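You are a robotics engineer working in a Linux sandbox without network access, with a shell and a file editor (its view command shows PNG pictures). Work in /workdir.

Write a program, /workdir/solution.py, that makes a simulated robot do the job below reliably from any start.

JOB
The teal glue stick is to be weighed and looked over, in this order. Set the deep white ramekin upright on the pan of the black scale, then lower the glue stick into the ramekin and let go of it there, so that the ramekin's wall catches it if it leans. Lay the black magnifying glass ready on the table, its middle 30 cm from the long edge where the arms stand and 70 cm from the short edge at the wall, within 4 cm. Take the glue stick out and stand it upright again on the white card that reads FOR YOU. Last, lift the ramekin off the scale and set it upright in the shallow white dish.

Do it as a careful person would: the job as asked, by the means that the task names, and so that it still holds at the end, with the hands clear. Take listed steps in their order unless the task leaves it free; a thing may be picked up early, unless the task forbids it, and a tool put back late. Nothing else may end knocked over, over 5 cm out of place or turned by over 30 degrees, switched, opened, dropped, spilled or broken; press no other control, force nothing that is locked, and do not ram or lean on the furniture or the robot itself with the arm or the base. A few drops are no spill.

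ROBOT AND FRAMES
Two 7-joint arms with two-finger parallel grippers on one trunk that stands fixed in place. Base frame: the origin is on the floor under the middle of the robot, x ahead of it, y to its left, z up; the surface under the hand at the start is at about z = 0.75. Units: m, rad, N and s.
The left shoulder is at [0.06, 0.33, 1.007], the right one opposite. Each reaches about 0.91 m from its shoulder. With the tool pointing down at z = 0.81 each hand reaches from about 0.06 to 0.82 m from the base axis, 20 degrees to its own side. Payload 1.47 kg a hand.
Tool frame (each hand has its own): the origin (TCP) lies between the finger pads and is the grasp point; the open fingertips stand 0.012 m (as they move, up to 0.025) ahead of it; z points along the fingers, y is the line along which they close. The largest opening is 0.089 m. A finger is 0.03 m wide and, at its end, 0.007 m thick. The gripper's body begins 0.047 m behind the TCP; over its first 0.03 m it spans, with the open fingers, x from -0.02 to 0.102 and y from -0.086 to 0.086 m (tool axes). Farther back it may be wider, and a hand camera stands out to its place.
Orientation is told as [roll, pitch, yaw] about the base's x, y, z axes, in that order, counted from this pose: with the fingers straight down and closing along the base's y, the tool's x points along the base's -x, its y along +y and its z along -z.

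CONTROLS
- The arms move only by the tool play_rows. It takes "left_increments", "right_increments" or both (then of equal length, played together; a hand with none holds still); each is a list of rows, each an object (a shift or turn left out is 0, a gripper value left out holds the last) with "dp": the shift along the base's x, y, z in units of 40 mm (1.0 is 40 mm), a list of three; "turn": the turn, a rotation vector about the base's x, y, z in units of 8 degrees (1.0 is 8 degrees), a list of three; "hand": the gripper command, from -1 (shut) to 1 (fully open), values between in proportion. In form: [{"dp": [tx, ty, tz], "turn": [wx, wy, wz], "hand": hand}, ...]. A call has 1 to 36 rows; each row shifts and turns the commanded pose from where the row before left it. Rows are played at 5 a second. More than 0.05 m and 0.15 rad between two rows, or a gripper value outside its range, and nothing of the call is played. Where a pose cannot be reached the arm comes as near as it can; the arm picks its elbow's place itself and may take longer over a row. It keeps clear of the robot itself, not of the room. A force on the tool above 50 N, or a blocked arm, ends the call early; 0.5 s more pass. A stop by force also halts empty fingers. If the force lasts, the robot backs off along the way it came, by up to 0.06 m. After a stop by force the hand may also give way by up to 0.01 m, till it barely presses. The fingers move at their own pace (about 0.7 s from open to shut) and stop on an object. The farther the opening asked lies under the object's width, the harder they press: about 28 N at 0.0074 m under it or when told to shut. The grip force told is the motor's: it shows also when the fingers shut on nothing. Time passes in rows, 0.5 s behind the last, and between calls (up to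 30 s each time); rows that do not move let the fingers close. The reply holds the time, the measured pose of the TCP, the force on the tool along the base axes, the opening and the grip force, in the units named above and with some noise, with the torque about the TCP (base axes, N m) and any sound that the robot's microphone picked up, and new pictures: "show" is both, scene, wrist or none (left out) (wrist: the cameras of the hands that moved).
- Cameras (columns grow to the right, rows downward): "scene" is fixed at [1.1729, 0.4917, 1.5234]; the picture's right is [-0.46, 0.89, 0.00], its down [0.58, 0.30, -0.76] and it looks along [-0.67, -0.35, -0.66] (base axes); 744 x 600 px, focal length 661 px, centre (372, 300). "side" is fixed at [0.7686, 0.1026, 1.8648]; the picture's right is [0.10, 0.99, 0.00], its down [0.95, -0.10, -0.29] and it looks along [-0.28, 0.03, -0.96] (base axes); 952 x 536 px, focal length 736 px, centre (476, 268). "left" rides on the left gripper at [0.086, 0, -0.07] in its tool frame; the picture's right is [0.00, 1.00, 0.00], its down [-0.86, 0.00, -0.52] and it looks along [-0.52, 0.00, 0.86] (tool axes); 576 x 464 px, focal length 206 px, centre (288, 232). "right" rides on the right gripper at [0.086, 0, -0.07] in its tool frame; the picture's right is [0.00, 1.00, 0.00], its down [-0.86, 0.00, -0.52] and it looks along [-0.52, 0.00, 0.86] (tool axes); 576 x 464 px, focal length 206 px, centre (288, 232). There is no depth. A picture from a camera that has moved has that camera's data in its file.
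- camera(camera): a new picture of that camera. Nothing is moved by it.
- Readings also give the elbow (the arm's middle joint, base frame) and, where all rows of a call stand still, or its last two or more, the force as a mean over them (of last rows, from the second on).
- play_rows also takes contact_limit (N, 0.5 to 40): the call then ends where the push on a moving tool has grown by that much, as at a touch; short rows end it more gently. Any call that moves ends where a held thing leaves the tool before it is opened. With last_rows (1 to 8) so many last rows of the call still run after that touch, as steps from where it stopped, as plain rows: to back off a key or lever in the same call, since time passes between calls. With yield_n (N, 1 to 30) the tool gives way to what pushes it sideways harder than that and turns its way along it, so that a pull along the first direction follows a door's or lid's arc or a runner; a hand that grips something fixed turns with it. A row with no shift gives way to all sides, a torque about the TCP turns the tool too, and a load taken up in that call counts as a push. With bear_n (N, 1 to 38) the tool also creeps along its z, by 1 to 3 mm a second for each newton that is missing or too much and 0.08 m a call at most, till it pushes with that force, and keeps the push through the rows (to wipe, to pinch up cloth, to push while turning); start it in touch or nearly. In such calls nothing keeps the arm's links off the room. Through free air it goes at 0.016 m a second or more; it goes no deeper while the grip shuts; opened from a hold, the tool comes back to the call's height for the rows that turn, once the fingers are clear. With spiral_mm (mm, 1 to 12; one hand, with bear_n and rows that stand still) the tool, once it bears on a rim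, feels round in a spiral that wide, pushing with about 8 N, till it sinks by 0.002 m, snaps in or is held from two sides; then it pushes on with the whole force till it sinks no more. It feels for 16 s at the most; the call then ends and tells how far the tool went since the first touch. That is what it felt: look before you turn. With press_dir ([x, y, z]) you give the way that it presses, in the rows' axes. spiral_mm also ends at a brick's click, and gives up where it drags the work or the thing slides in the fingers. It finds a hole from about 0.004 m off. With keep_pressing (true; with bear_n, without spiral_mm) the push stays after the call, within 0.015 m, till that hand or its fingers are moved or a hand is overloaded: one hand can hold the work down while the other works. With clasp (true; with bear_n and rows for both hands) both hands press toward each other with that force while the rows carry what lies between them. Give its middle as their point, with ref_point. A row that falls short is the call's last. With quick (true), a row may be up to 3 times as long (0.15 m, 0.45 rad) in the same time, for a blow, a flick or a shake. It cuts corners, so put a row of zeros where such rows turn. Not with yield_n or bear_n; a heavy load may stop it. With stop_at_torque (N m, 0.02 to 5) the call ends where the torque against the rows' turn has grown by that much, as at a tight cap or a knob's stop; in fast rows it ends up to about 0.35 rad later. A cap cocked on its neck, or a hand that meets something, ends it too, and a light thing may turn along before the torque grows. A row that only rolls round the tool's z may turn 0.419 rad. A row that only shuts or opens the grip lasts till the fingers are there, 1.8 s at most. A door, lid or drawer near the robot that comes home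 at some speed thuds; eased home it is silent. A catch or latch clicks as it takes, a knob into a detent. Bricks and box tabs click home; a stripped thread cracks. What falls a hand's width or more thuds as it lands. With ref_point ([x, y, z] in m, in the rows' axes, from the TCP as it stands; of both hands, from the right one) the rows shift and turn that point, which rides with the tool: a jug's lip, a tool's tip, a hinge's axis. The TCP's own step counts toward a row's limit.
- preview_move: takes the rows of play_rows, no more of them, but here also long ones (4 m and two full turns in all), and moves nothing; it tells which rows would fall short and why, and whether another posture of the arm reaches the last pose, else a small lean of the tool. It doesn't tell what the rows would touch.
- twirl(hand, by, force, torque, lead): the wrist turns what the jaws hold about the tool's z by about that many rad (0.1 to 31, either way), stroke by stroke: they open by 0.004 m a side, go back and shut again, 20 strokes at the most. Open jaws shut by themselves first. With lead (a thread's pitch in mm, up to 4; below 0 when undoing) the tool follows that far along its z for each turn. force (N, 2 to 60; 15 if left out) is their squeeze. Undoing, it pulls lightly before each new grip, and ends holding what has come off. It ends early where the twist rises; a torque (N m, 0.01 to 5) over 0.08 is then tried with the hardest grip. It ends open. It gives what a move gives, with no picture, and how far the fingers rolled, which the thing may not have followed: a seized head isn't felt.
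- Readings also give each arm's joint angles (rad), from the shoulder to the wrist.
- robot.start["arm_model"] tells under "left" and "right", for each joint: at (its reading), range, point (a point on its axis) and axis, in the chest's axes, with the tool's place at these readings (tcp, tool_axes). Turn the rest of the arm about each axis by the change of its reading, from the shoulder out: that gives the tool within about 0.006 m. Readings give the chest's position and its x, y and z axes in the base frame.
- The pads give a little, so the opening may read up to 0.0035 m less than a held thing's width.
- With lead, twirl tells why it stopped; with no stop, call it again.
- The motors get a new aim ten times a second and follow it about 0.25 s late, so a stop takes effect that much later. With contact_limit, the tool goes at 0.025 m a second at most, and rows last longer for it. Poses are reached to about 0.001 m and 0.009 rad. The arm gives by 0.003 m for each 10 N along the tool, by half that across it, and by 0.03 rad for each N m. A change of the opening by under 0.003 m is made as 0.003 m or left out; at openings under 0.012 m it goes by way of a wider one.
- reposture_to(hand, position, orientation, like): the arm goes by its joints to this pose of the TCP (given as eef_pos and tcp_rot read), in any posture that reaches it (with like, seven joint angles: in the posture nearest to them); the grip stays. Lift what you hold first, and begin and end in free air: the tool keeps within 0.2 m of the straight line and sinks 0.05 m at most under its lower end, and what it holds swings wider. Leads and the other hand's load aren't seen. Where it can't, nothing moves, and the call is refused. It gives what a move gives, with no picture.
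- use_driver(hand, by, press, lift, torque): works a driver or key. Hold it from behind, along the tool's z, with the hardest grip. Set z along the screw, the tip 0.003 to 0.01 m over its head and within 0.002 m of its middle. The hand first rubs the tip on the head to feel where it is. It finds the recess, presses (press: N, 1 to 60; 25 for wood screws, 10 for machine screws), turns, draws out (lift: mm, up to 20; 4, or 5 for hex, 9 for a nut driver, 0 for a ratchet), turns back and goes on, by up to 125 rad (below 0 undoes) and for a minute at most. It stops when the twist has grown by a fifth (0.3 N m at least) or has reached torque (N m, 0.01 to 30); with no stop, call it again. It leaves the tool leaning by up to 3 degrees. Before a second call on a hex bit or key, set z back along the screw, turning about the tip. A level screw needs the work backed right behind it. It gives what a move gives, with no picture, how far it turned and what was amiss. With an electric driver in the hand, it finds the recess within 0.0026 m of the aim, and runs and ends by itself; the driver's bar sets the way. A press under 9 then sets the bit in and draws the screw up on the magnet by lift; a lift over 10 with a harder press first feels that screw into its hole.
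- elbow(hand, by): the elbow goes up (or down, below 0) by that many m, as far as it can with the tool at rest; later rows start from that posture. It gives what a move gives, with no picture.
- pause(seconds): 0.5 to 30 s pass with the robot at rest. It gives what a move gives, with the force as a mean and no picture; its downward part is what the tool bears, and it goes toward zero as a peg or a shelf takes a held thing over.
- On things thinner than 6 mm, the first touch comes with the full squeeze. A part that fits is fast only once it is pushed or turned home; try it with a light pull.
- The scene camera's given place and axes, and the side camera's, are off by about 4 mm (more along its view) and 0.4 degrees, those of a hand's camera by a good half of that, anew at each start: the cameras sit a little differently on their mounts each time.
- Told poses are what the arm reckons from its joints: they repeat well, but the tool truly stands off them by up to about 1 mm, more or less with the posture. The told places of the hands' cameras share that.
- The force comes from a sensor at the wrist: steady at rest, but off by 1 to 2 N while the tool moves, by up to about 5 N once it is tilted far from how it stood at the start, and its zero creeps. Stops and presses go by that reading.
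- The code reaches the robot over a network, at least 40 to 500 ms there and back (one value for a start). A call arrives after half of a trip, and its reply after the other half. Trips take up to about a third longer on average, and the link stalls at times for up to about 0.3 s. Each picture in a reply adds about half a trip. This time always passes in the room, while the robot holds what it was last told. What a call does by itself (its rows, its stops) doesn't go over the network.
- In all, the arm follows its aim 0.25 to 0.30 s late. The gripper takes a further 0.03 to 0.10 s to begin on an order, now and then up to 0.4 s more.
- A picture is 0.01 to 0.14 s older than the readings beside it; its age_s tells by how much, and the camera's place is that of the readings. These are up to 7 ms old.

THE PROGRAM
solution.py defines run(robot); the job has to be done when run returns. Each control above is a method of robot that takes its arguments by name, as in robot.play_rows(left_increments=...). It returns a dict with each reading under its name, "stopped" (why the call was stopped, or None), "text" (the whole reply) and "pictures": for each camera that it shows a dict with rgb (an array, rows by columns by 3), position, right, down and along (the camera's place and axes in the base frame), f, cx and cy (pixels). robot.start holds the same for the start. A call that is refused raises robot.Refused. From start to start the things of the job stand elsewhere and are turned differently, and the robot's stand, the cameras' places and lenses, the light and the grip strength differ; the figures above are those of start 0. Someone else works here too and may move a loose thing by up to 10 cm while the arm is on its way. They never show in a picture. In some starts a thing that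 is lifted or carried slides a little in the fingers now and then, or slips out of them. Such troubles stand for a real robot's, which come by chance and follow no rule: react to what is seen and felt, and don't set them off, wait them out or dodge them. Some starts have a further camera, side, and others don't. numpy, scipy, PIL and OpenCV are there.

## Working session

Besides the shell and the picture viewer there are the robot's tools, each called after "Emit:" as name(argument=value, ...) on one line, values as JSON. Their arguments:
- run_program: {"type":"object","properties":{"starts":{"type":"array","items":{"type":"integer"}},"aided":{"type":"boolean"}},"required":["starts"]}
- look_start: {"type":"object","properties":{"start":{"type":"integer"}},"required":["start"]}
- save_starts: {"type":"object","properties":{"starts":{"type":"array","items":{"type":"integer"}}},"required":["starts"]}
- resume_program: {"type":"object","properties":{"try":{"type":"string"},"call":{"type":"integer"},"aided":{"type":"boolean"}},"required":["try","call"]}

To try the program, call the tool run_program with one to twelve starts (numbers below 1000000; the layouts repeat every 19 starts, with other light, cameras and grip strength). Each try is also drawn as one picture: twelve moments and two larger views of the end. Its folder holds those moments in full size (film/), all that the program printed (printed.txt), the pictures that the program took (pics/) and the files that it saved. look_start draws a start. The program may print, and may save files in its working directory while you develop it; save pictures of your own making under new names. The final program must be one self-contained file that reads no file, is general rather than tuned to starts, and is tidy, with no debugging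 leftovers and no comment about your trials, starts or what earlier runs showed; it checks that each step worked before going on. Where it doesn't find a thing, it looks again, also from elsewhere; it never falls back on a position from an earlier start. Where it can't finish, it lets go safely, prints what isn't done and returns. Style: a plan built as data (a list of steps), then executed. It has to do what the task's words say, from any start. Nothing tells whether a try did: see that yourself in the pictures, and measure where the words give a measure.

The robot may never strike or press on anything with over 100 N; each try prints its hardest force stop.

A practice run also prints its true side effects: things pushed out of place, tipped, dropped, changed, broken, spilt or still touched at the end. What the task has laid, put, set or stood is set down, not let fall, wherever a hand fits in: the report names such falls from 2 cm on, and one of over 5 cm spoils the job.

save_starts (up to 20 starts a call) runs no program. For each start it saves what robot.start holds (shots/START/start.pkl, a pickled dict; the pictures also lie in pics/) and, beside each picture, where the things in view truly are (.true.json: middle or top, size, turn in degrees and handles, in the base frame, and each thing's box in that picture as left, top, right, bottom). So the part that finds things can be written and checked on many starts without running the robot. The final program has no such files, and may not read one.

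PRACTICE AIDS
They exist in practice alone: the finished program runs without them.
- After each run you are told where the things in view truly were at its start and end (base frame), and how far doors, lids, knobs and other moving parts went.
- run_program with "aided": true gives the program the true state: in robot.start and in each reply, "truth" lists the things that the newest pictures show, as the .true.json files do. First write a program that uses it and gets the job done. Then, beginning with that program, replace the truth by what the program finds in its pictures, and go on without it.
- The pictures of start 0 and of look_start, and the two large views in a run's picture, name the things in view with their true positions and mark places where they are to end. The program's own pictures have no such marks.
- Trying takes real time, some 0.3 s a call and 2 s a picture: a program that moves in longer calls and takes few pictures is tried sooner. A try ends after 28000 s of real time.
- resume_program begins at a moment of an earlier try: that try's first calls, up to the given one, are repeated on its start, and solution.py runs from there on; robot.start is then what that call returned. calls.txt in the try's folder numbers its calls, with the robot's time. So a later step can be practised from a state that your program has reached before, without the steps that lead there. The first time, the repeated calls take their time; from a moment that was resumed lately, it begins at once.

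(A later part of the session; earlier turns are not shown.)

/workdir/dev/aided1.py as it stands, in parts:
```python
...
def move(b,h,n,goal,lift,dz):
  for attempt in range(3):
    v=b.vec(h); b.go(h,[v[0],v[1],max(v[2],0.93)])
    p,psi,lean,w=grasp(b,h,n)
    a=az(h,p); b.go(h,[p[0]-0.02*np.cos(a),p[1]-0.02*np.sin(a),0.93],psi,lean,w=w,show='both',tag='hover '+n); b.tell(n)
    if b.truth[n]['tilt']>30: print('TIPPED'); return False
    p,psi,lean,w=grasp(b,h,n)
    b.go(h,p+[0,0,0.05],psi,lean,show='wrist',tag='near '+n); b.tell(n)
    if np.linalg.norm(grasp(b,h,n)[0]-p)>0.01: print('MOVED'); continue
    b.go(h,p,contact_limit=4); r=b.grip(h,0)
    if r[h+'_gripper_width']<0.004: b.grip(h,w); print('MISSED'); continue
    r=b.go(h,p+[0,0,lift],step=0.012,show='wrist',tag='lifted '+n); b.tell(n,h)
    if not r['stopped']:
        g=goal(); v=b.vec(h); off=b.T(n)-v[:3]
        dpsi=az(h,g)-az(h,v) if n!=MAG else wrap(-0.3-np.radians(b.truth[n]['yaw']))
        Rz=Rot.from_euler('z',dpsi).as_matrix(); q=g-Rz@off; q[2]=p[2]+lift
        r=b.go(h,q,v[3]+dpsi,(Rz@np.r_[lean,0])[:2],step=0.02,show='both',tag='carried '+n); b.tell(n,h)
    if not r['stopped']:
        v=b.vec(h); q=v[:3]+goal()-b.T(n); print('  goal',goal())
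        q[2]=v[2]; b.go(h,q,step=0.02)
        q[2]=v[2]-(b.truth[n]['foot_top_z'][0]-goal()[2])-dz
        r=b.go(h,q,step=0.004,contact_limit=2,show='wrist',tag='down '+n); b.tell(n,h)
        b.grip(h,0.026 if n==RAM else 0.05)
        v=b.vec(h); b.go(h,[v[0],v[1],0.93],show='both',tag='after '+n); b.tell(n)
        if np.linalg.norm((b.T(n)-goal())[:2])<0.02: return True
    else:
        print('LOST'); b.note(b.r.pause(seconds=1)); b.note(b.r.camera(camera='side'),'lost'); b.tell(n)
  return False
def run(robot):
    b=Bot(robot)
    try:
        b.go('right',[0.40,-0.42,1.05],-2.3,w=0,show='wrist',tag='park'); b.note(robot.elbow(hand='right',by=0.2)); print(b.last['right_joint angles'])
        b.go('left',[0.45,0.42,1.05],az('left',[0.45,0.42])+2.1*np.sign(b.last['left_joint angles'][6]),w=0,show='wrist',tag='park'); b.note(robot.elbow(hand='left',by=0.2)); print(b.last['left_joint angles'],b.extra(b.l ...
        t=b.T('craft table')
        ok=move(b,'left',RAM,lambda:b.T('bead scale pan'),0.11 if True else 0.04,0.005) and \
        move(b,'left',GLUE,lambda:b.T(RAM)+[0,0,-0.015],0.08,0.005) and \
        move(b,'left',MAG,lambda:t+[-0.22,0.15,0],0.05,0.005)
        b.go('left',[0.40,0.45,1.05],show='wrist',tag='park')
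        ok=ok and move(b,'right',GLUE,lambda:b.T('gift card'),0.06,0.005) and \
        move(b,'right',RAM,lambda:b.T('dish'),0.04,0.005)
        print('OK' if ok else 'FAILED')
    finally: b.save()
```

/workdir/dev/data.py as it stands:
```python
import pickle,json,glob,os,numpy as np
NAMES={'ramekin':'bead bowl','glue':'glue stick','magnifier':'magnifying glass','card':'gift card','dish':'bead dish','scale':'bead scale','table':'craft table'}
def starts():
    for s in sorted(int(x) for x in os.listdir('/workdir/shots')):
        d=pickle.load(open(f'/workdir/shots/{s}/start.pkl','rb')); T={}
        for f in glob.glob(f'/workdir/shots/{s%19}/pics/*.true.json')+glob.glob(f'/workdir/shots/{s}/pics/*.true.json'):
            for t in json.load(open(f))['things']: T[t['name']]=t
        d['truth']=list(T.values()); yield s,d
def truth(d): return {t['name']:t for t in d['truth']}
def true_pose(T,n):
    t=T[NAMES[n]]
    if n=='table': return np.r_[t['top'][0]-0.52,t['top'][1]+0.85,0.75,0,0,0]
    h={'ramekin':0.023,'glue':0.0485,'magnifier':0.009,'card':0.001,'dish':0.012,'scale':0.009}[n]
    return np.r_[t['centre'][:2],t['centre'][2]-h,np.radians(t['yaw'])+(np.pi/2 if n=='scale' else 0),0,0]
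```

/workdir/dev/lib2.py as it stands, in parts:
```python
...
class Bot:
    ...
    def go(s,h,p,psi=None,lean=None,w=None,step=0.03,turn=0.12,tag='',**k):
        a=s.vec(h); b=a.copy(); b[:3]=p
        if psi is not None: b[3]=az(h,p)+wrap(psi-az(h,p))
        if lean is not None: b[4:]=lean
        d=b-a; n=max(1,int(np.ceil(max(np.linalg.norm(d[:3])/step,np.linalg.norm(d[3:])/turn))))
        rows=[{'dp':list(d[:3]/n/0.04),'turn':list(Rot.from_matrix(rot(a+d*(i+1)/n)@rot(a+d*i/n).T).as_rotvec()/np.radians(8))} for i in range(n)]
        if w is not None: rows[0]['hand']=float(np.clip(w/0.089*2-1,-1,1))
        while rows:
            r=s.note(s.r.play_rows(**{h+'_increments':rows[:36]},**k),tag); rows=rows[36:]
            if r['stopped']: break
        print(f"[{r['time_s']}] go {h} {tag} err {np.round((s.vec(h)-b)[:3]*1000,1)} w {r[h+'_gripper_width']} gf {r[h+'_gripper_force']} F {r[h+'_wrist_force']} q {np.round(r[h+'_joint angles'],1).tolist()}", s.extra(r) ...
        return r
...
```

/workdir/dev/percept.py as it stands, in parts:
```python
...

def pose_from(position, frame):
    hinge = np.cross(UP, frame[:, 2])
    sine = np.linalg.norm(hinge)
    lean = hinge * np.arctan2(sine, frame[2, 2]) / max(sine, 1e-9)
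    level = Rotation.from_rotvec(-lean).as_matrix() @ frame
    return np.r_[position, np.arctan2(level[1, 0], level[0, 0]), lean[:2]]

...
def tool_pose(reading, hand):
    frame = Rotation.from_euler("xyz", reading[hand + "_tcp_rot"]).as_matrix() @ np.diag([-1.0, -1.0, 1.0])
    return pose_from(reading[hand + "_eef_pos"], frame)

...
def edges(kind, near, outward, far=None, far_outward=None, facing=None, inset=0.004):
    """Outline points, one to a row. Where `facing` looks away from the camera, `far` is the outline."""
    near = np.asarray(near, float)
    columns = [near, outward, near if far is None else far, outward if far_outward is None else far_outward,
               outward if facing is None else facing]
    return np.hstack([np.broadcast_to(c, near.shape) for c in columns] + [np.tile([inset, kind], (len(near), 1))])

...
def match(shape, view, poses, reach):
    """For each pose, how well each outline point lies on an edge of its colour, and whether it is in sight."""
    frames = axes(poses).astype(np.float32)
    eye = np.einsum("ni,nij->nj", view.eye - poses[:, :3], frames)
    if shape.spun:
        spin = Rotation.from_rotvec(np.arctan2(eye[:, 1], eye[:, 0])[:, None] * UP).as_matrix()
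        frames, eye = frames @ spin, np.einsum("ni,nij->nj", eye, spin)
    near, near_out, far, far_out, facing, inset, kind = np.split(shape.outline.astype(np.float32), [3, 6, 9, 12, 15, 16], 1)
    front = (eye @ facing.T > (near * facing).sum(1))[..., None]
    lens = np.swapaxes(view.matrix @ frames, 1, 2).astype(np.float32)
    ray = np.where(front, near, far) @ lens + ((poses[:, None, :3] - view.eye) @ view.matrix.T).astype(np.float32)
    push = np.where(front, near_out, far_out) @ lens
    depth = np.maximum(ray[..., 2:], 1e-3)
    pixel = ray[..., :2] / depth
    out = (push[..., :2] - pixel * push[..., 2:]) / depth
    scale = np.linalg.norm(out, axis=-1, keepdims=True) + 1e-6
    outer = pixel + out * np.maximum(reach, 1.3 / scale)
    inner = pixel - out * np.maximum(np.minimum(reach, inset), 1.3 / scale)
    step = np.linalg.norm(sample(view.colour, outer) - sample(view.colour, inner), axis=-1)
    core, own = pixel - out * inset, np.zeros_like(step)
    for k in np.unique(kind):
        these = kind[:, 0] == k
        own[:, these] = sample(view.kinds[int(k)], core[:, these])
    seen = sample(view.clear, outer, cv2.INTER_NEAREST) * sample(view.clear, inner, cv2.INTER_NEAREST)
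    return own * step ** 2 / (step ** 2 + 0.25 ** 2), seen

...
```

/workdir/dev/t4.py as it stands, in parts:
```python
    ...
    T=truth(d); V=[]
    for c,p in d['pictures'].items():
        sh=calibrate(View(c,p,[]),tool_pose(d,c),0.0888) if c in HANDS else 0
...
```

View /workdir/runs/006_start1/film.png

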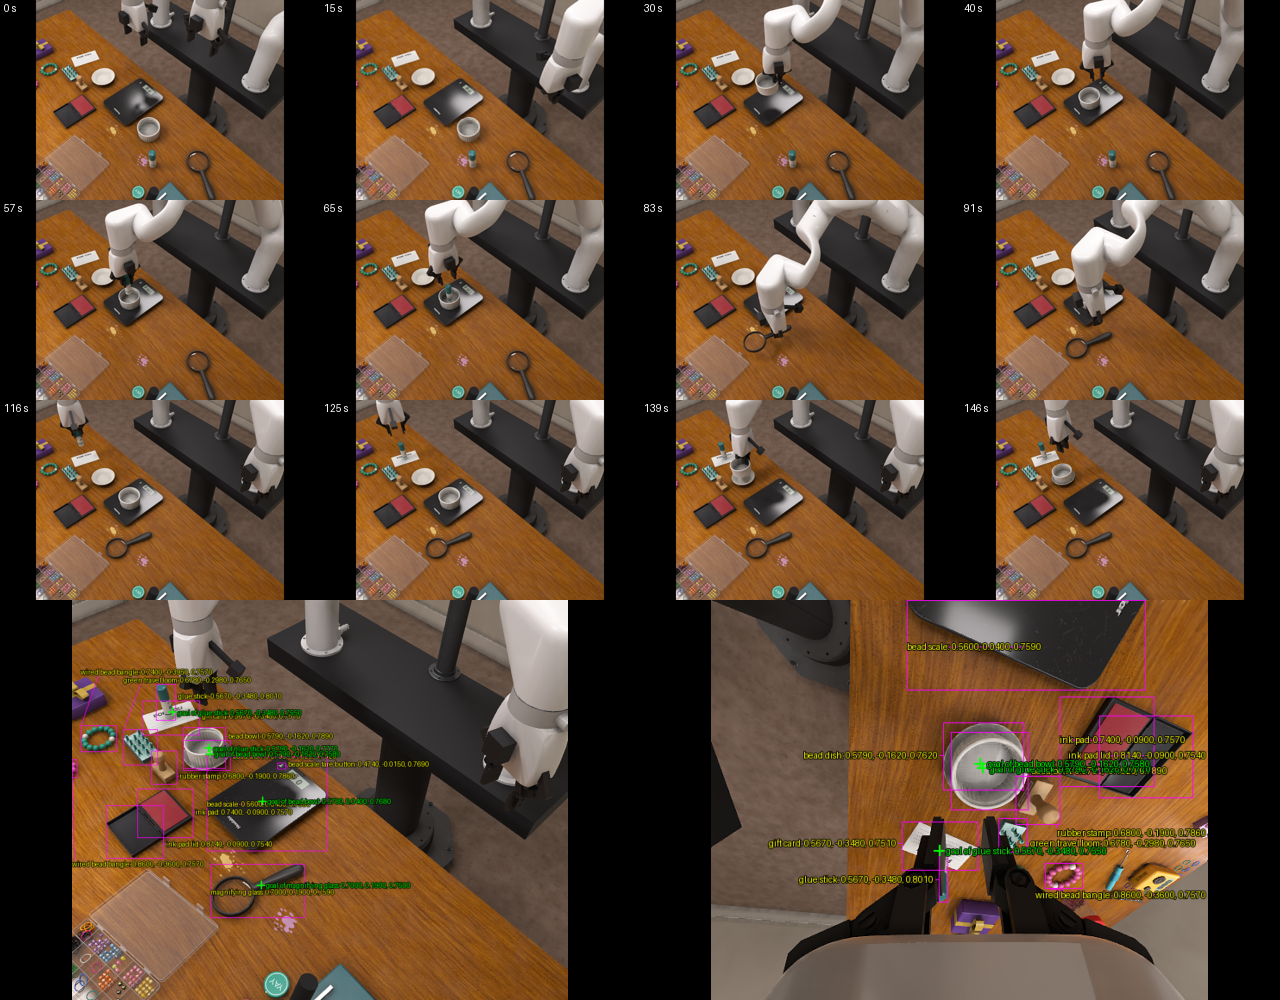

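```bash
mkdir -p /workdir/dev && cat > /workdir/dev/prog.py <<'EOF'
"""Weigh the glue stick in the ramekin, lay the magnifying glass ready, and put stick and ramekin away.

PLAN lists the steps. Each one moves a thing to a spot on another; the things are found by fitting
their outlines to the pictures. Poses are 4 x 4 matrices in the base frame. A thing's origin is the
middle of its underside. A hand's origin is its TCP, with x towards its camera and z towards its wrist.
"""
import copy
from dataclasses import dataclass, replace

import cv2
import numpy as np
from numpy.linalg import inv, norm
from scipy.spatial.transform import Rotation


# ---------------------------------------------------------------- the plan

@dataclass(frozen=True)
class Step:
    text: str
    thing: str
    target: str
    spot: tuple  # where the thing's origin belongs, in the target's frame
    within: float  # how far from there it may end
    lean: float = 0.15  # and how far it may lean


PLAN = [
    Step("set the ramekin on the pan of the scale", "ramekin", "scale", (0.018, 0, 0.018), 0.02),
    Step("lower the glue stick into the ramekin", "glue stick", "ramekin", (0, 0, 0.008), 0.035, lean=1.3),
    Step("lay the magnifying glass ready", "magnifying glass", "table corner", (0.30, -0.70, 0), 0.02),
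    Step("stand the glue stick on the card", "glue stick", "card", (0, 0, 0.002), 0.02),
    Step("set the ramekin in the dish", "ramekin", "dish", (0, 0, 0.016), 0.01),
]

TABLE_Z = 0.75
ATTEMPTS = 16  # for one step
HOVER = 0.08  # height over a grasp from which the hand closes in
CLEARANCE = 0.035  # under whatever travels
UNFIT = 50.0  # cost from which a move is ruled out

HANDS = ("left", "right")
SHOULDERS = {"left": np.array([0.06, 0.33, 1.007]), "right": np.array([0.06, -0.33, 1.007])}
# Posts of the hands: the TCP's place, and the heading of the side that the camera is on.
RESTS = {"left": ((0.36, 0.45, 1.05), 2.2), "right": ((0.36, -0.42, 1.05), -2.15)}
LOOKOUTS = [("left", (0.50, 0.55, 1.02), 0.0), ("left", (0.52, 0.20, 1.02), -2.2),
            ("right", (0.52, -0.20, 1.02), 2.2), ("right", (0.52, -0.50, 1.02), 0.0),
            ("left", (0.60, 0.10, 1.00), 0.0), ("right", (0.60, -0.10, 1.00), 0.0)]


class Mishap(Exception):
    """Something went otherwise than meant; the step is taken up again from what is seen."""


class Impasse(Exception):
    """The job cannot be carried on."""


# ---------------------------------------------------------------- geometry

X, Y, UP = np.eye(3)


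def wrap(angle):
    return (angle + np.pi) % (2 * np.pi) - np.pi


def ramp(value, low, high):
    return np.clip((value - low) / (high - low), 0, 1)


def heading(angle):
    return np.multiply.outer(np.cos(angle), X) + np.multiply.outer(np.sin(angle), Y)


def angles(count):
    return np.arange(count) * 2 * np.pi / count


def pose(position=(0, 0, 0), turn=(0, 0, 0)):
    """Poses from positions and rotation vectors."""
    position, turn = np.broadcast_arrays(position, turn)
    poses = np.tile(np.eye(4), position.shape[:-1] + (1, 1))
    poses[..., :3, :3] = Rotation.from_rotvec(np.array(turn, float).reshape(-1, 3)).as_matrix().reshape(turn.shape + (3,))
    poses[..., :3, 3] = position
    return poses


def turned(axis, angle):
    return pose(turn=np.multiply.outer(angle, axis))


def raised(poses, height):
    return pose(np.multiply.outer(height, UP)) @ poses


def combine(*factors):
    """All products of one pose from each factor."""
    poses = np.eye(4)[None]
    for factor in factors:
        poses = (poses[:, None] @ factor).reshape(-1, 4, 4)
    return poses


def place(poses):
    return poses[..., :3, 3]


def lean(poses):
    return np.arccos(np.clip(poses[..., 2, 2], -1, 1))


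def apply(poses, points):
    return points @ np.swapaxes(poses[..., :3, :3], -1, -2) + place(poses)[..., None, :]


def turn_between(first, second):
    return Rotation.from_matrix(second[..., :3, :3] @ inv(first)[..., :3, :3]).as_rotvec()


def gap(first, second):
    """How far apart two poses are, counting the turn by a lever of a few centimetres."""
    return norm(place(first) - place(second)) + 0.04 * norm(turn_between(first, second))


def lattice(xs, ys, zs):
    return np.stack(np.meshgrid(xs, ys, zs), -1).reshape(-1, 3).astype(float)


def block(*spans):
    """Points throughout a box."""
    return lattice(*[np.linspace(low, high, 2 + int((high - low) / 0.025)) for low, high in spans])


def drum(radius, low, high, count=16):
    """Points on both rims of an upright cylinder."""
    return np.vstack([radius * heading(angles(count)) + z * UP for z in (low, high)])


# ---------------------------------------------------------------- the robot's own shape

CAMERA_MOUNT = block((0.03, 0.105), (-0.025, 0.025), (0.047, 0.13))
WRIST = drum(0.062, 0.092, 0.3) - 0.01 * X
JOINT = 0.1 * np.vstack([drum(1, 0, 0, 8), drum(0.7, -0.7, 0.7, 6), UP, -UP])


def finger_length(opening):
    """How far the fingertips stand ahead of the TCP; the fingers swing on parallel links."""
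    return np.sqrt(0.055 ** 2 - (opening / 2 - 0.009) ** 2) - 0.030


def gripper_parts(opening):
    half, tip = opening / 2, -finger_length(opening)
    pad = block((-0.016, 0.016), (half, half + 0.008), (tip, tip + 0.04))
    knuckle = block((-0.02, 0.02), (half, half + 0.022), (tip + 0.03, tip + 0.06))
    link = block((-0.02, 0.02), (0.02, half + 0.042), (tip + 0.06, 0.092))
    finger = [np.vstack([pad, knuckle]), np.vstack([knuckle, link])]
    return [block((-0.04, 0.04), (-0.055, 0.055), (0.047, 0.092)), *finger, *[part * (1, -1, 1) for part in finger]]


def hand_points(*openings):
    """Points all over a hand, set lower by the room that they need: little at the fingertips, more behind."""
    points = np.vstack([CAMERA_MOUNT, WRIST, *[part for opening in openings for part in gripper_parts(opening)]])
    points = np.unique(points, axis=0)
    return points - np.outer(0.003 + 0.008 * ramp(points[:, 2], 0, 0.04), UP)


def azimuth(hand, position):
    away = position - SHOULDERS[hand]
    return np.arctan2(away[..., 1], away[..., 0])


def posture(hand, tools):
    """Hand poses as six numbers that can be blended: the place, the wrist's roll and the lean."""
    yaw = np.arctan2(tools[..., 1, 0] - tools[..., 0, 1], tools[..., 0, 0] + tools[..., 1, 1])
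    roll = wrap(yaw - azimuth(hand, place(tools)))
    swing = turn_between(np.eye(4), turned(UP, -yaw) @ tools)
    return np.concatenate([place(tools), roll[..., None], swing[..., :2]], -1)


def tool_at(hand, postures):
    yaw = postures[..., 3] + azimuth(hand, postures[..., :3])
    return pose(postures[..., :3]) @ turned(UP, yaw) @ pose(turn=postures[..., 4:] @ (X, Y))


def strain(hand, tools):
    """Cost of hand poses for the arm: stretching, rolling the wrist towards its stop, and leaning."""
    axis = tools[..., :3, 2]
    wrist = place(tools) + 0.247 * axis - SHOULDERS[hand]
    stretch = np.hypot((wrist * axis).sum(-1), norm(np.cross(wrist, axis), axis=-1) - 0.076)
    roll = abs(posture(hand, tools)[..., 3])
    return (3 * stretch + 2 * ramp(stretch, 0.6, 0.64) + 2 * ramp(roll, 1.8, 2.6) + 2 * lean(tools) + 4 * lean(tools) ** 2
            + UNFIT * ((stretch > 0.64) | (roll > 2.7) | (lean(tools) > 1.15)))


# ---------------------------------------------------------------- pictures

WOOD, WHITE, PALE, BLACK, GREY, TEAL = range(6)  # PALE is white that may stand before white


def disc(radius):
    return cv2.getStructuringElement(cv2.MORPH_ELLIPSE, (2 * round(radius) + 1,) * 2)


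def sample(image, pixels, how=cv2.INTER_LINEAR):
    return cv2.remap(image, pixels.astype(np.float32), None, how)


class View:
    """A picture sorted into kinds of colour, with its camera and the pixels that nothing known hides."""

    def __init__(self, camera, picture, shift=0.0):
        self.doubt = 0.007 if camera in HANDS else 0.013  # of a bearing, in radians
        self.eye = np.asarray(picture["position"], float) + shift
        self.focal = picture["f"]
        lens = np.array([[self.focal, 0, picture["cx"] - 0.5], [0, self.focal, picture["cy"] - 0.5], [0, 0, 1]])
        self.matrix = lens @ np.array([picture["right"], picture["down"], picture["along"]], float)
        red, green, blue = cv2.split(cv2.GaussianBlur(picture["rgb"].astype(np.float32), (0, 0), 0.7))
        warm = (red - blue) / (red + blue + 12)
        table = warm >= min(0.45, np.percentile(warm, 95))
        level = np.median(red[table]) + 1
        light = (red + green + blue) / 3 / level
        teal = ramp((green - red) / (green + red + 12), 0.06, 0.16)
        grey = ramp(warm, 0.38, 0.2) * (1 - teal)
        wood = ramp(warm, 0.33, 0.45) * ramp((green - blue) / (green + blue + 12), 0.12, 0.22)
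        white = grey * ramp(light, 0.3, 0.5)
        black = np.maximum(grey * ramp(light, 0.95, 0.6), ramp(red / level, 0.6, 0.4) * ramp(warm, 0.6, 0.45) * (1 - teal))
        self.kinds = np.stack([wood, white, white, black, grey, teal])
        self.colour = cv2.merge([light, (red - blue) / level, 1.5 * (green - red) / level])
        self.bare = (wood > 0.5) & (warm > 0.75 * np.median(warm[table]))
        self.clear = np.ones(red.shape, np.uint8)

    def project(self, points):
        ray = (points - self.eye) @ self.matrix.T
        return ray[..., :2] / np.maximum(ray[..., 2:], 1e-3)

    def cover(self, parts):
        """The pixels that these convex parts take up."""
        mask = np.zeros_like(self.clear)
        for part in parts:
            ahead = part[(part - self.eye) @ self.matrix[2] > 0.004]
            if len(ahead) > 2:
                cv2.fillConvexPoly(mask, cv2.convexHull(np.round(self.project(ahead)).astype(np.int32)), 1)
        return cv2.dilate(mask, disc(1))

    def behind(self, parts):
        view = copy.copy(self)
        view.clear = self.clear & (1 - self.cover(parts))
        return view


# ---------------------------------------------------------------- the things

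def edges(kind, near, outward, far=None, far_outward=None, facing=None, inset=0.004):
    """Outline points, one to a row. Where `facing` looks away from the camera, `far` is the outline."""
    columns = [near, outward, near if far is None else far, outward if far_outward is None else far_outward,
               outward if facing is None else facing]
    rows = np.hstack([*np.broadcast_arrays(*columns), np.tile([inset, kind], (len(near), 1))])
    return rows.astype(np.float32)


def cone_edges(kind, foot, rim, count, centre=0.0, side=1, inset=0.004):
    """Outline of a round wall from (radius, height) at its foot to that at its rim; side -1 is its inside."""
    out, slope = heading(angles(count)), (rim[0] - foot[0]) / (rim[1] - foot[1])
    near, far = (radius * out + (centre, 0, z) for radius, z in (foot, rim))
    return edges(kind, near, side * out, far, facing=side * (out - slope * UP), inset=inset)


def slab_edges(kind, length, width, low, high, corner):
    rows = []
    for angle, (reach, span) in zip(angles(4), 2 * [(length, width), (width, length)]):
        line = heading(angle) * reach / 2 + np.outer(np.linspace(-1, 1, 10), heading(angle + np.pi / 2)) * (span / 2 - corner)
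        rows.append(edges(kind, line + low * UP, heading(angle), line + high * UP))
    return np.vstack(rows)


def ramekin_edges():
    out = heading(angles(12))
    return np.vstack([cone_edges(WHITE, (0.0427, 0.001), (0.045, 0.0457), 48, inset=0.003),
                      edges(WHITE, 0.0406 * out + 0.0457 * UP, -out, inset=0.002)])


def glue_stick_edges():
    """The outline as seen from the side of +x."""
    arc, top = heading(np.linspace(-0.9, 0.9, 7)), 0.0965 * UP
    rows = [edges(PALE, 0.0119 * arc, arc - UP, -0.0119 * arc, -arc - UP, UP, inset=0.003),
            edges(TEAL, top - 0.0111 * arc, UP - arc, top + 0.0111 * arc, UP + arc, UP),
            edges(TEAL, 0.0597 * UP + 0.0119 * arc, -UP, inset=0.006)]
    for side in (1, -1):
        rows += [edges(PALE, lattice(0, side * 0.0125, np.linspace(0.005, 0.053, 8)), side * Y, inset=0.003),
                 edges(TEAL, lattice(0, side * 0.0119, np.linspace(0.064, 0.09, 7)), side * Y)]
    return np.vstack(rows)


def magnifier_edges():
    """The lens lies towards +x."""
    xs = np.linspace(-0.082, 0.004, 10)
    half = np.interp(xs, (-0.095, -0.08, -0.06, -0.015), (0.006, 0.0132, 0.0132, 0.0085))
    return np.vstack([cone_edges(BLACK, (0.0418, 0.006), (0.0418, 0.0115), 20, 0.053, inset=0.0025),
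                      cone_edges(BLACK, (0.0361, 0.009), (0.0361, 0.0115), 12, 0.053, side=-1, inset=0.0025),
                      edges(BLACK, lattice(-0.0945, (-0.003, 0, 0.003), 0.009), -X),
                      *[edges(BLACK, np.outer(xs, X) + np.outer(half, side) + 0.009 * UP, side) for side in (Y, -Y)]])


def corner_edges():
    """The long edge runs from the corner along -y, the short one at the wall along +x."""
    long, short = lattice(0, np.linspace(-0.03, -0.45, 24), 0), lattice(np.linspace(0.03, 0.25, 24), 0, 0)
    return np.vstack([edges(WOOD, long, -X, inset=0.01), edges(WOOD, short, Y, inset=0.01)])


def finger_edges(opening):
    half, tip = opening / 2, 0.0024 - finger_length(opening)
    finger = np.vstack([edges(BLACK, lattice(-0.0134, half, tip + np.linspace(0.003, 0.035, 8)), -Y),
                        edges(BLACK, lattice(np.linspace(-0.012, 0.01, 6), half, tip), -Y),
                        edges(BLACK, lattice(0.0156, half + 0.0068, tip + np.linspace(0.003, 0.015, 6)), Y),
                        edges(BLACK, lattice(0.0156, half + np.linspace(0.002, 0.005, 5), tip), X - UP)])
    return np.vstack([finger, finger * np.float32(5 * [1, -1, 1] + [1, 1])])


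def bowl_parts(radius, wall, floor, height):
    segment = lattice((radius - wall, radius), (-0.2 * radius, 0.2 * radius), (0, height))
    return [drum(radius - wall, 0, floor), *apply(turned(UP, angles(16)), segment)]


@dataclass(frozen=True)
class Shape:
    outline: np.ndarray
    marks: tuple = ()  # kinds of colour that must show at these points
    parts: tuple = ()  # convex pieces
    rests: tuple = (np.eye(4)[None],)  # groups of ways to lie on a level surface, the usual ones first
    round: bool = False
    grips: np.ndarray = None  # hand poses in the thing's frame
    opening: float = 0.0  # of the fingers, to reach round it
    width: float = 0.0  # of the fingers, shut on it


HALF_TURN = np.linspace(-np.pi / 2, np.pi / 2, 30, endpoint=False)
EITHER_WAY = turned(UP, angles(2))
PITCHES = turned(Y, np.array([0, 0.25, -0.25, 0.5, -0.5, 0.8, -0.8]))
TOPPLED = np.array([pose(0.0125 * np.sin(angle) * UP, angle * Y) for angle in (0.6, 1.0, 1.35, np.pi / 2)])

# In the order in which they can lie on each other.
SHAPES = {
    "table corner": Shape(corner_edges(), [(WOOD, (0.03, -0.03, 0)), (GREY, (0.05, 0.02, 0))]),
    "scale": Shape(slab_edges(GREY, 0.22, 0.17, 0.015, 0.017, 0.02),
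                   [(GREY, (x, y, 0.018)) for x in (-0.09, 0.09) for y in (-0.065, 0.065)],
                   [block((-0.11, 0.11), (-0.085, 0.085), (0, 0.018))], [turned(UP, HALF_TURN)]),
    "card": Shape(slab_edges(WHITE, 0.127, 0.076, 0.001, 0.002, 0.004), [(WHITE, (0.045, 0, 0)), (WHITE, (-0.045, 0, 0))],
                  [block((-0.064, 0.064), (-0.038, 0.038), (0, 0.002))], [turned(UP, HALF_TURN)]),
    "dish": Shape(cone_edges(WHITE, (0.0545, 0.022), (0.055, 0.0235), 40),
                  [(WHITE, (0.035, 0, 0.015)), (WHITE, (-0.035, 0, 0.015))], bowl_parts(0.055, 0.008, 0.016, 0.024), round=True),
    "ramekin": Shape(ramekin_edges(), [(WHITE, (0, 0, 0.04)), (WHITE, (0, 0, 0.02))], bowl_parts(0.045, 0.005, 0.008, 0.046),
                     round=True, opening=0.034, width=0.008,
                     grips=combine(turned(UP, angles(24)), pose((0, 0.039, 0.043), -0.06 * X), EITHER_WAY, PITCHES[:5])),
    "magnifying glass": Shape(magnifier_edges(), [(BLACK, (x, 0, 0.009)) for x in (0, -0.03, -0.07)],
                              [block((-0.095, 0.012), (-0.013, 0.013), (0, 0.018)), drum(0.042, 0, 0.012) + 0.053 * X],
                              [turned(UP, angles(60))], opening=0.05, width=0.024,
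                              grips=combine(pose((-0.035, 0, 0.026)), EITHER_WAY, PITCHES[:5])),
    "glue stick": Shape(glue_stick_edges(), [(TEAL, (0, 0, 0.078)), (WHITE, (0, 0, 0.012))], [drum(0.0125, 0, 0.097, 8)],
                        [np.eye(4)[None], combine(turned(UP, angles(24)), TOPPLED)], round=True, opening=0.055, width=0.025,
                        grips=combine(turned(UP, angles(24)), pose((0, 0, 0.078)), PITCHES)),
}
NAMES = list(SHAPES)


# ---------------------------------------------------------------- fitting outlines

CHANCE = 0.3  # an outline point's match that speaks neither for nor against a pose
SLIDING = np.array([0.008, 0.008, 0, 0, 0, 0.06])  # spreads of shift and turn
ANY_WAY = np.array([0.006, 0.006, 0.008, 0.15, 0.15, 0.06])
SAGGING = np.array([0.003, 0.002, 0.006, 0, 0, 0])  # these two in the axes of the hand that holds the thing
PIVOTING = np.array([0.003, 0.002, 0.004, 0.06, 0.18, 0.04])


def match(shape, view, poses, reach):
    """For each pose, how well each outline point lies on an edge of its colour, and whether it is in sight."""
    frames, away = poses[:, :3, :3], place(poses) - view.eye
    eye = np.einsum("ni,nij->nj", -away, frames)
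    if shape.round:
        spin = turned(UP, np.arctan2(eye[:, 1], eye[:, 0]))[:, :3, :3]
        frames, eye = frames @ spin, np.einsum("ni,nij->nj", eye, spin)
    near, near_out, far, far_out, facing, inset, kind = np.split(shape.outline, [3, 6, 9, 12, 15, 16], 1)
    front = (eye @ facing.T > (near * facing).sum(1))[..., None]
    lens = np.swapaxes(view.matrix @ frames, 1, 2).astype(np.float32)
    ray = np.where(front, near, far) @ lens + (away @ view.matrix.T).astype(np.float32)[:, None]
    push = np.where(front, near_out, far_out) @ lens
    depth = np.maximum(ray[..., 2:], 1e-3)
    pixel = ray[..., :2] / depth
    out = (push[..., :2] - pixel * push[..., 2:]) / depth
    least = 1.3 / (norm(out, axis=-1, keepdims=True) + 1e-6)
    outer = pixel + out * np.maximum(reach, least)
    inner = pixel - out * np.maximum(np.minimum(reach, inset), least)
    contrast = ((sample(view.colour, outer) - sample(view.colour, inner)) ** 2).sum(-1)
    good = np.maximum(contrast / (contrast + 0.06), CHANCE * (kind[:, 0] == PALE))
    for each in np.unique(kind):
        these = kind[:, 0] == each
        good[:, these] *= sample(view.kinds[int(each)], (pixel - out * inset)[:, these])
    return good, sample(view.clear, outer, cv2.INTER_NEAREST) * sample(view.clear, inner, cv2.INTER_NEAREST)


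def score(shape, view, poses, reach):
    good, seen = match(shape, view, poses, reach)
    return ((good - CHANCE) * seen).mean(1)


@dataclass(frozen=True)
class Fit:
    pose: np.ndarray
    quality: float  # of the outline that is in sight
    seen: float  # share of the outline that is in sight
    doubt: float  # of the place, in metres

    @property
    def evidence(self):
        return self.seen * (self.quality - 0.42)

    @property
    def fair(self):
        return self.quality > 0.5 and self.seen > 0.25


def refine(shape, view, guess, spread, frame=None):
    """The best fit near a guess, shifted and turned in the frame's axes (cross-entropy search)."""
    frame = pose(place(guess)) if frame is None else frame
    inner, free = inv(frame) @ guess, np.diag(spread)[spread > 0]
    if shape.round:
        free[:, 3:] -= np.outer(free[:, 3:] @ inner[:3, 2], inner[:3, 2])

    def varied(tries):
        return frame @ pose(*np.split(tries @ free, 2, -1)) @ inner

    random, mean, root = np.random.default_rng(0), np.zeros(len(free)), np.eye(len(free))
    for reach in np.geomspace(0.005, 0.0007, 5 + 2 * len(free)):
        tries = np.vstack([mean, mean + random.standard_normal((40 * len(free), len(free))) @ root.T])
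        value = score(shape, view, varied(tries), float(reach)) - 0.002 * (tries ** 2).sum(1)
        best = tries[np.argsort(-value)[:len(tries) // 8]]
        root = np.linalg.cholesky(0.7 * (best - mean).T @ (best - mean) / len(best) + 0.1 * root @ root.T)
        mean = best.mean(0)
    found = varied(mean)
    good, seen = match(shape, view, found[None], 0.002)
    return Fit(found, (good * seen).sum() / max(seen.sum(), 1), seen.mean(), view.doubt * norm(place(found) - view.eye))


def loosen(shape, view, fit, spread, frame=None):
    """Let a fit tilt and rise, where the picture clearly calls for that."""
    loose = refine(shape, view, fit.pose, spread, frame)
    return loose if loose.quality > fit.quality + 0.07 and loose.evidence > fit.evidence + 0.04 else fit


def scan(shape, view, places, rests):
    """The best few distinct poses among all the places, each tried with every way to lie."""
    poses = []
    for rest in rests:
        alive = places
        for kind, point in shape.marks:
            pixel = np.round(view.project(alive + apply(rest, np.array([point])))).astype(int)
            inside = ((pixel >= 0) & (pixel < view.clear.shape[::-1])).all(1)
            alive, (column, row) = alive[inside], pixel[inside].T
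            alive = alive[(view.kinds[kind, row, column] > 0.4) | (view.clear[row, column] == 0)]
        poses.append(np.tile(rest, (len(alive), 1, 1)))
        poses[-1][:, :3, 3] += alive
    poses, best = np.vstack(poses), []
    for stride in (5, 1) if len(poses) else ():
        rough = replace(shape, outline=shape.outline[::stride])
        value = np.hstack([score(rough, view, poses[i:i + 8000], 0.005) for i in range(0, len(poses), 8000)])
        poses = poses[np.argsort(-value)[:1500]]
    while len(poses) and len(best) < 3:
        best.append(poses[0])
        poses = poses[norm(place(poses) - place(poses[0]), axis=1) > 0.03]
    return best


# ---------------------------------------------------------------- what is known of the table

CELL = 0.005
GRID = np.stack(np.meshgrid(np.arange(0.2, 1.0, CELL), np.arange(-0.75, 1.05, CELL)), -1)
LEVELS = TABLE_Z + np.arange(0.0, 0.13, 0.01)


def cells(points):
    return np.clip(np.round((points[..., :2] - GRID[0, 0]) / CELL), 0, np.subtract(GRID.shape[1::-1], 1)).astype(np.int32)


def at_height(heights):
    return np.dstack([GRID, np.broadcast_to(heights, GRID.shape[:2])])


def intrusion(heights, margin, poses, points):
    """How deep the points, at each pose, dip into a map of heights that is widened by the margin."""
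    points = apply(poses, points)
    column, row = np.moveaxis(cells(points), -1, 0)
    return (cv2.dilate(heights, disc(margin / CELL))[row, column] - points[..., 2]).max(-1)


class Scene:
    """Where the named things are, and how high anything else may stand."""

    def __init__(self):
        self.known = {}
        self.clutter = np.full(GRID.shape[:2], LEVELS[-1], np.float32)

    def __getitem__(self, name):
        return self.known[name].pose

    def suppose(self, name, where):
        self.known[name] = Fit(where, 0.0, 0.0, np.inf)

    def parts(self, names):
        return [apply(self[name], part) for name in names if name in self.known for part in SHAPES[name].parts]

    def heights(self, names):
        heights = np.full_like(self.clutter, TABLE_Z)
        for part in sorted(self.parts(names), key=lambda part: part[:, 2].max()):
            cv2.fillConvexPoly(heights, cv2.convexHull(cells(part)), max(TABLE_Z, part[:, 2].max()))
        return heights

    def heights_without(self, *names):
        return self.heights([name for name in NAMES if name not in names])

    def from_edge(self, points):
        """How far points lie behind the table's long edge."""
        return apply(inv(self["table corner"]), points)[..., 0]

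    def carve(self, view, names=()):
        """Nothing else stands between the camera and the bare table, or one of the named things."""
        unsure = disc(1.5 * view.doubt * view.focal)
        free = view.bare | cv2.dilate(view.cover(self.parts(names)), unsure)
        free = cv2.erode(cv2.morphologyEx(free, cv2.MORPH_CLOSE, disc(1)) & view.clear, unsure)
        for level in LEVELS[:-1]:
            seen_through = sample(free, view.project(at_height(level + 0.002)), cv2.INTER_NEAREST) > 0
            self.clutter[seen_through] = np.minimum(self.clutter[seen_through], level)
        self.clutter[self.from_edge(at_height(TABLE_Z)) < 0.03] = TABLE_Z

    def unhidden(self, name, view):
        return view.behind(self.parts(NAMES[NAMES.index(name) + 1:]))

    def accept(self, name, view, fit):
        """Note a fit, unless it only bears out a more exact one."""
        if SHAPES[name].grips is not None and fit.doubt < 0.002:
            fit = loosen(SHAPES[name], view, fit, ANY_WAY)
        old = self.known.get(name)
        if not (old and old.doubt < 0.6 * fit.doubt and gap(old.pose, fit.pose) < 3 * fit.doubt + 0.003):
            self.known[name] = fit

    def confirm(self, name, view):
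        """Whether this view plainly shows the thing about where it was."""
        view = self.unhidden(name, view)
        fit = refine(SHAPES[name], view, self[name], SLIDING)
        if fit.fair and fit.quality > 0.6:
            self.accept(name, view, fit)
        return fit.fair and fit.quality > 0.6

    def search(self, name, views, radius=np.inf):
        """Whether the views together show the thing, within the radius of where it was."""
        shape, views = SHAPES[name], [self.unhidden(name, view) for view in views]
        places = at_height(self.heights(NAMES[:NAMES.index(name)] if shape.grips is not None else [])).reshape(-1, 3)
        guesses = []
        if name in self.known:
            places = places[norm(places[:, :2] - place(self[name])[:2], axis=1) < radius]
            guesses.append((self[name], 0.1 * np.isfinite(self.known[name].doubt)))
        for rank, rests in enumerate(shape.rests):
            for view in views:
                for guess in scan(shape, view, places, rests):
                    fit = refine(shape, view, guess, SLIDING / 2)
                    if fit.fair and all(gap(fit.pose, other) > 0.015 for other, _ in guesses):
                        guesses.append((fit.pose, -0.1 * rank))
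        most, best = 0.15, None
        for guess, favour in guesses:
            fits = [refine(shape, view, guess, SLIDING) for view in views]
            evidence = favour + sum(max(fit.evidence, -0.15) for fit in fits)
            fair = [(view, fit) for view, fit in zip(views, fits) if fit.fair]
            if fair and evidence > most:
                most, best = evidence, max(fair, key=lambda pair: pair[1].evidence / pair[1].doubt)
        if best:
            self.accept(name, *best)
        return best is not None

    def spot(self, step):
        return apply(self[step.target], np.array([step.spot]))[0]

    def holds(self, step):
        off = place(self[step.thing]) - self.spot(step)
        return norm(off[:2]) < step.within and abs(off[2]) < 0.015 and lean(self[step.thing]) < step.lean


# ---------------------------------------------------------------- choosing grips and ways

@dataclass
class Load:
    hand: str
    thing: str
    grip: np.ndarray  # the hand's pose in the thing's frame


def crowding(scene, tools, points, *ignored):
    """Cost of poses that bring the points near other things, or into them."""
    heights = scene.heights_without(*ignored)
    return (2 * UNFIT * ramp(intrusion(heights, 0.006, tools, points), 0.006, 0.016)
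            + sum(ramp(intrusion(heights, margin, tools, points), 0.002, 0.012) for margin in (0.012, 0.02, 0.035))
            + sum(2 * ramp(intrusion(scene.clutter, margin, tools, points), 0.005, 0.03) for margin in (0, 0.015)))


def grasps(scene, hand, thing, now):
    """The best few ways to take hold of a thing, as costs and grips."""
    shape = SHAPES[thing]
    points, tools = hand_points(shape.opening, shape.width), scene[thing] @ shape.grips
    rise = np.maximum(0, intrusion(scene.heights_without(thing), 0.005, tools, points))
    tools = raised(tools, rise)
    cost = (strain(hand, raised(tools, HOVER)) + crowding(scene, tools, points, thing) + 60 * rise + UNFIT * (rise > 0.021)
            + 0.25 * abs(posture(hand, tools)[:, 3] - now[3]))
    best = np.argsort(cost)[:40]
    return cost[best], inv(scene[thing]) @ tools[best]


def landings(scene, hand, step, grips, rolls):
    """Costs and hand poses of setting a thing on its spot, for each grip and each way to turn it."""
    shape = SHAPES[step.thing]
    goals = pose(scene.spot(step)) @ turned(UP, angles(24))
    tools = (goals @ grips[:, None]).reshape(-1, 4, 4)
    cost = strain(hand, raised(tools, HOVER)) + crowding(scene, tools, hand_points(shape.opening, shape.width), step.thing)
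    cost += 0.25 * abs(posture(hand, tools)[:, 3] - np.repeat(rolls, len(goals)))
    cost += np.tile(crowding(scene, goals, np.vstack(shape.parts), step.thing, step.target), len(grips))
    return cost, tools


def stopovers(scene, step):
    """Steps that stand the thing on a free spot of the table, near the middle so that both arms reach it."""
    spots = lattice(np.arange(0.08, 0.25, 0.02), np.arange(-1.3, -0.3, 0.02), 0)
    places = apply(scene["table corner"], spots)
    taken = np.maximum(scene.heights_without(step.thing), scene.clutter - 0.01)
    free = (intrusion(taken, 0.06, pose(places), np.zeros((1, 3))) < 0.001)
    spots, places = spots[free], places[free]
    order = np.argsort(norm(places[:, :2] - SHOULDERS["left"][:2] * (1, 0), axis=1))
    return [Step(f"put the {step.thing} down", step.thing, "table corner", tuple(spots[i]), 0.04) for i in order[:60:12]]


def route(scene, hand, start, end, points, ignored, cruise):
    """Postures from above `start` to above `end` that keep the points clear, going round what is tall."""
    heights = np.maximum(scene.heights_without(*ignored), scene.clutter)
    share, span = np.linspace(0, 1, 31)[:, None], end[:3] - start[:3]
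    bows = np.array([0, 0.15, -0.15, 0.3, -0.3, 0.45, -0.45]) if ignored else np.zeros(1)
    options = []
    for bow in bows:
        way = start + share * (end - start)
        way[:, :3] += bow * np.sin(np.pi * share) * np.cross(UP, span)
        run = np.r_[0, np.cumsum(norm(np.diff(way[:, :2], axis=0), axis=1))]
        need = way[:, 2] + intrusion(heights, 0.02, tool_at(hand, way), points) + CLEARANCE
        if cruise:
            need = np.maximum.reduce([need, way[:, 2], np.minimum(cruise, way[:, 2] + np.minimum(run, run[::-1]))])
        need[[0, -1]] = np.maximum(need[[0, -1]], (start[2], end[2]))
        way[:, 2] = (need - abs(run - run[:, None])).max(1)
        cost = way[:, 2].mean() + 0.1 * run[-1] + 0.1 * ramp(scene.from_edge(way[:, :3]), 0.06, 0).mean()
        options.append((cost + (strain(hand, tool_at(hand, way)) > UNFIT).mean(), bow, way))
    return min(options, key=lambda option: option[0])[2]


# ---------------------------------------------------------------- the robot's moves and looks

class Body:
    """The arms and the cameras."""

    def __init__(self, robot):
        self.robot, self.reading = robot, robot.start
        self.cameras = list(robot.start["pictures"])
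        self.shifts = {hand: self.camera_shift(hand, robot.start["pictures"][hand]) for hand in HANDS}

    def camera_shift(self, hand, picture):
        """How far a hand's camera sits off its told place, judged by where it sees the fingers."""
        tool = self.tool(hand)
        fit = refine(Shape(finger_edges(self.opening(hand))), View(hand, picture), tool, np.array([3, 3, 3, 0, 0, 0]) / 1000)
        return -place(inv(tool) @ fit.pose)

    def tool(self, hand):
        turn = Rotation.from_euler("xyz", self.reading[hand + "_tcp_rot"]).as_rotvec()
        return pose(self.reading[hand + "_eef_pos"], turn) @ turned(UP, np.pi)

    def posture(self, hand):
        """The hand's posture, with the roll counted the way round that the last joint has taken."""
        now = posture(hand, self.tool(hand))
        joint = self.reading[hand + "_joint angles"][6] * (1 if hand == "left" else -1)
        now[3] = joint + wrap(now[3] - joint)
        return now

    def opening(self, hand):
        return self.reading[hand + "_gripper_width"]

    def view(self, camera, picture=None):
        picture = picture or self.robot.camera(camera=camera)["pictures"][camera]
        parts = []
        for hand in HANDS:
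            tool, elbow = self.tool(hand), np.array(self.reading[hand + "_elbow"])
            parts += [apply(tool, part) for part in gripper_parts(self.opening(hand))]
            if hand != camera:
                parts += [apply(tool, CAMERA_MOUNT), apply(tool, WRIST)]
                parts += [np.vstack([JOINT + elbow, JOINT + end]) for end in (apply(tool, 0.27 * UP), SHOULDERS[hand])]
        shift = self.tool(camera)[:3, :3] @ self.shifts[camera] if camera in HANDS else 0.0
        return View(camera, picture, shift).behind(parts)

    def settle(self, seconds=0.5):
        self.reading = self.robot.pause(seconds=seconds)

    def rows(self, hand, way, pace, turn_pace):
        """Even rows from where the hand is, through the postures of the way."""
        way = np.vstack([self.posture(hand), way])
        tools = tool_at(hand, way)
        turns = np.maximum(norm(turn_between(tools[:-1], tools[1:]), axis=1), norm(np.diff(way[:, 3:], axis=0), axis=1))
        clock = np.r_[0, np.cumsum(np.maximum(norm(np.diff(way[:, :3], axis=0), axis=1) / pace, turns / turn_pace) + 1e-9)]
        ticks = np.linspace(0, clock[-1], 1 + int(np.ceil(clock[-1])))
        tools = tool_at(hand, np.transpose([np.interp(ticks, clock, column) for column in way.T]))
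        return [{"dp": (shift / 0.04).tolist(), "turn": (turn / np.radians(8)).tolist()}
                for shift, turn in zip(np.diff(place(tools), axis=0), turn_between(tools[:-1], tools[1:]))]

    def play(self, hand, rows, **options):
        """Whether all the rows were played."""
        for first in range(0, len(rows), 36):
            self.reading = self.robot.play_rows(**{hand + "_increments": rows[first:first + 36]}, **options)
            if self.reading["stopped"]:
                return False
        return True

    def move(self, hand, way, pace):
        return self.play(hand, self.rows(hand, way, pace, min(0.11, 4 * pace)))

    def feel(self, hand, tool, force):
        """Creep towards a pose; whether something was touched on the way."""
        return not self.play(hand, self.rows(hand, posture(hand, tool), 0.004, 0.02), contact_limit=force)

    def fingers(self, hand, opening):
        self.play(hand, [{"hand": 2 * opening / 0.089 - 1}])

    def reaches(self, hand, tools):
        rows = self.rows(hand, posture(hand, np.array(tools)), 0.1, 0.5)
        return "fall short" not in self.robot.preview_move(**{hand + "_increments": rows[:36]})["text"]


# ---------------------------------------------------------------- doing the steps

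class Worker:
    def __init__(self, robot):
        self.body, self.scene, self.load = Body(robot), Scene(), None

    def glance(self, *cameras):
        """New views from these cameras."""
        self.body.settle()
        self.mind_load()
        views = [self.body.view(camera) for camera in cameras]
        for view in views if "table corner" in self.scene.known else ():
            self.scene.carve(view.behind(self.scene.parts([self.load.thing] if self.load else [])))
        return views

    def survey(self):
        """Find everything and map what else is on the table."""
        body, scene = self.body, self.scene
        views = [body.view(camera, picture) for camera, picture in body.robot.start["pictures"].items()]
        for hand, position, yaw in [("right", *RESTS["right"]), LOOKOUTS[0]]:
            self.check_way(body.move(hand, posture(hand, pose(position, yaw * UP)), 0.035))
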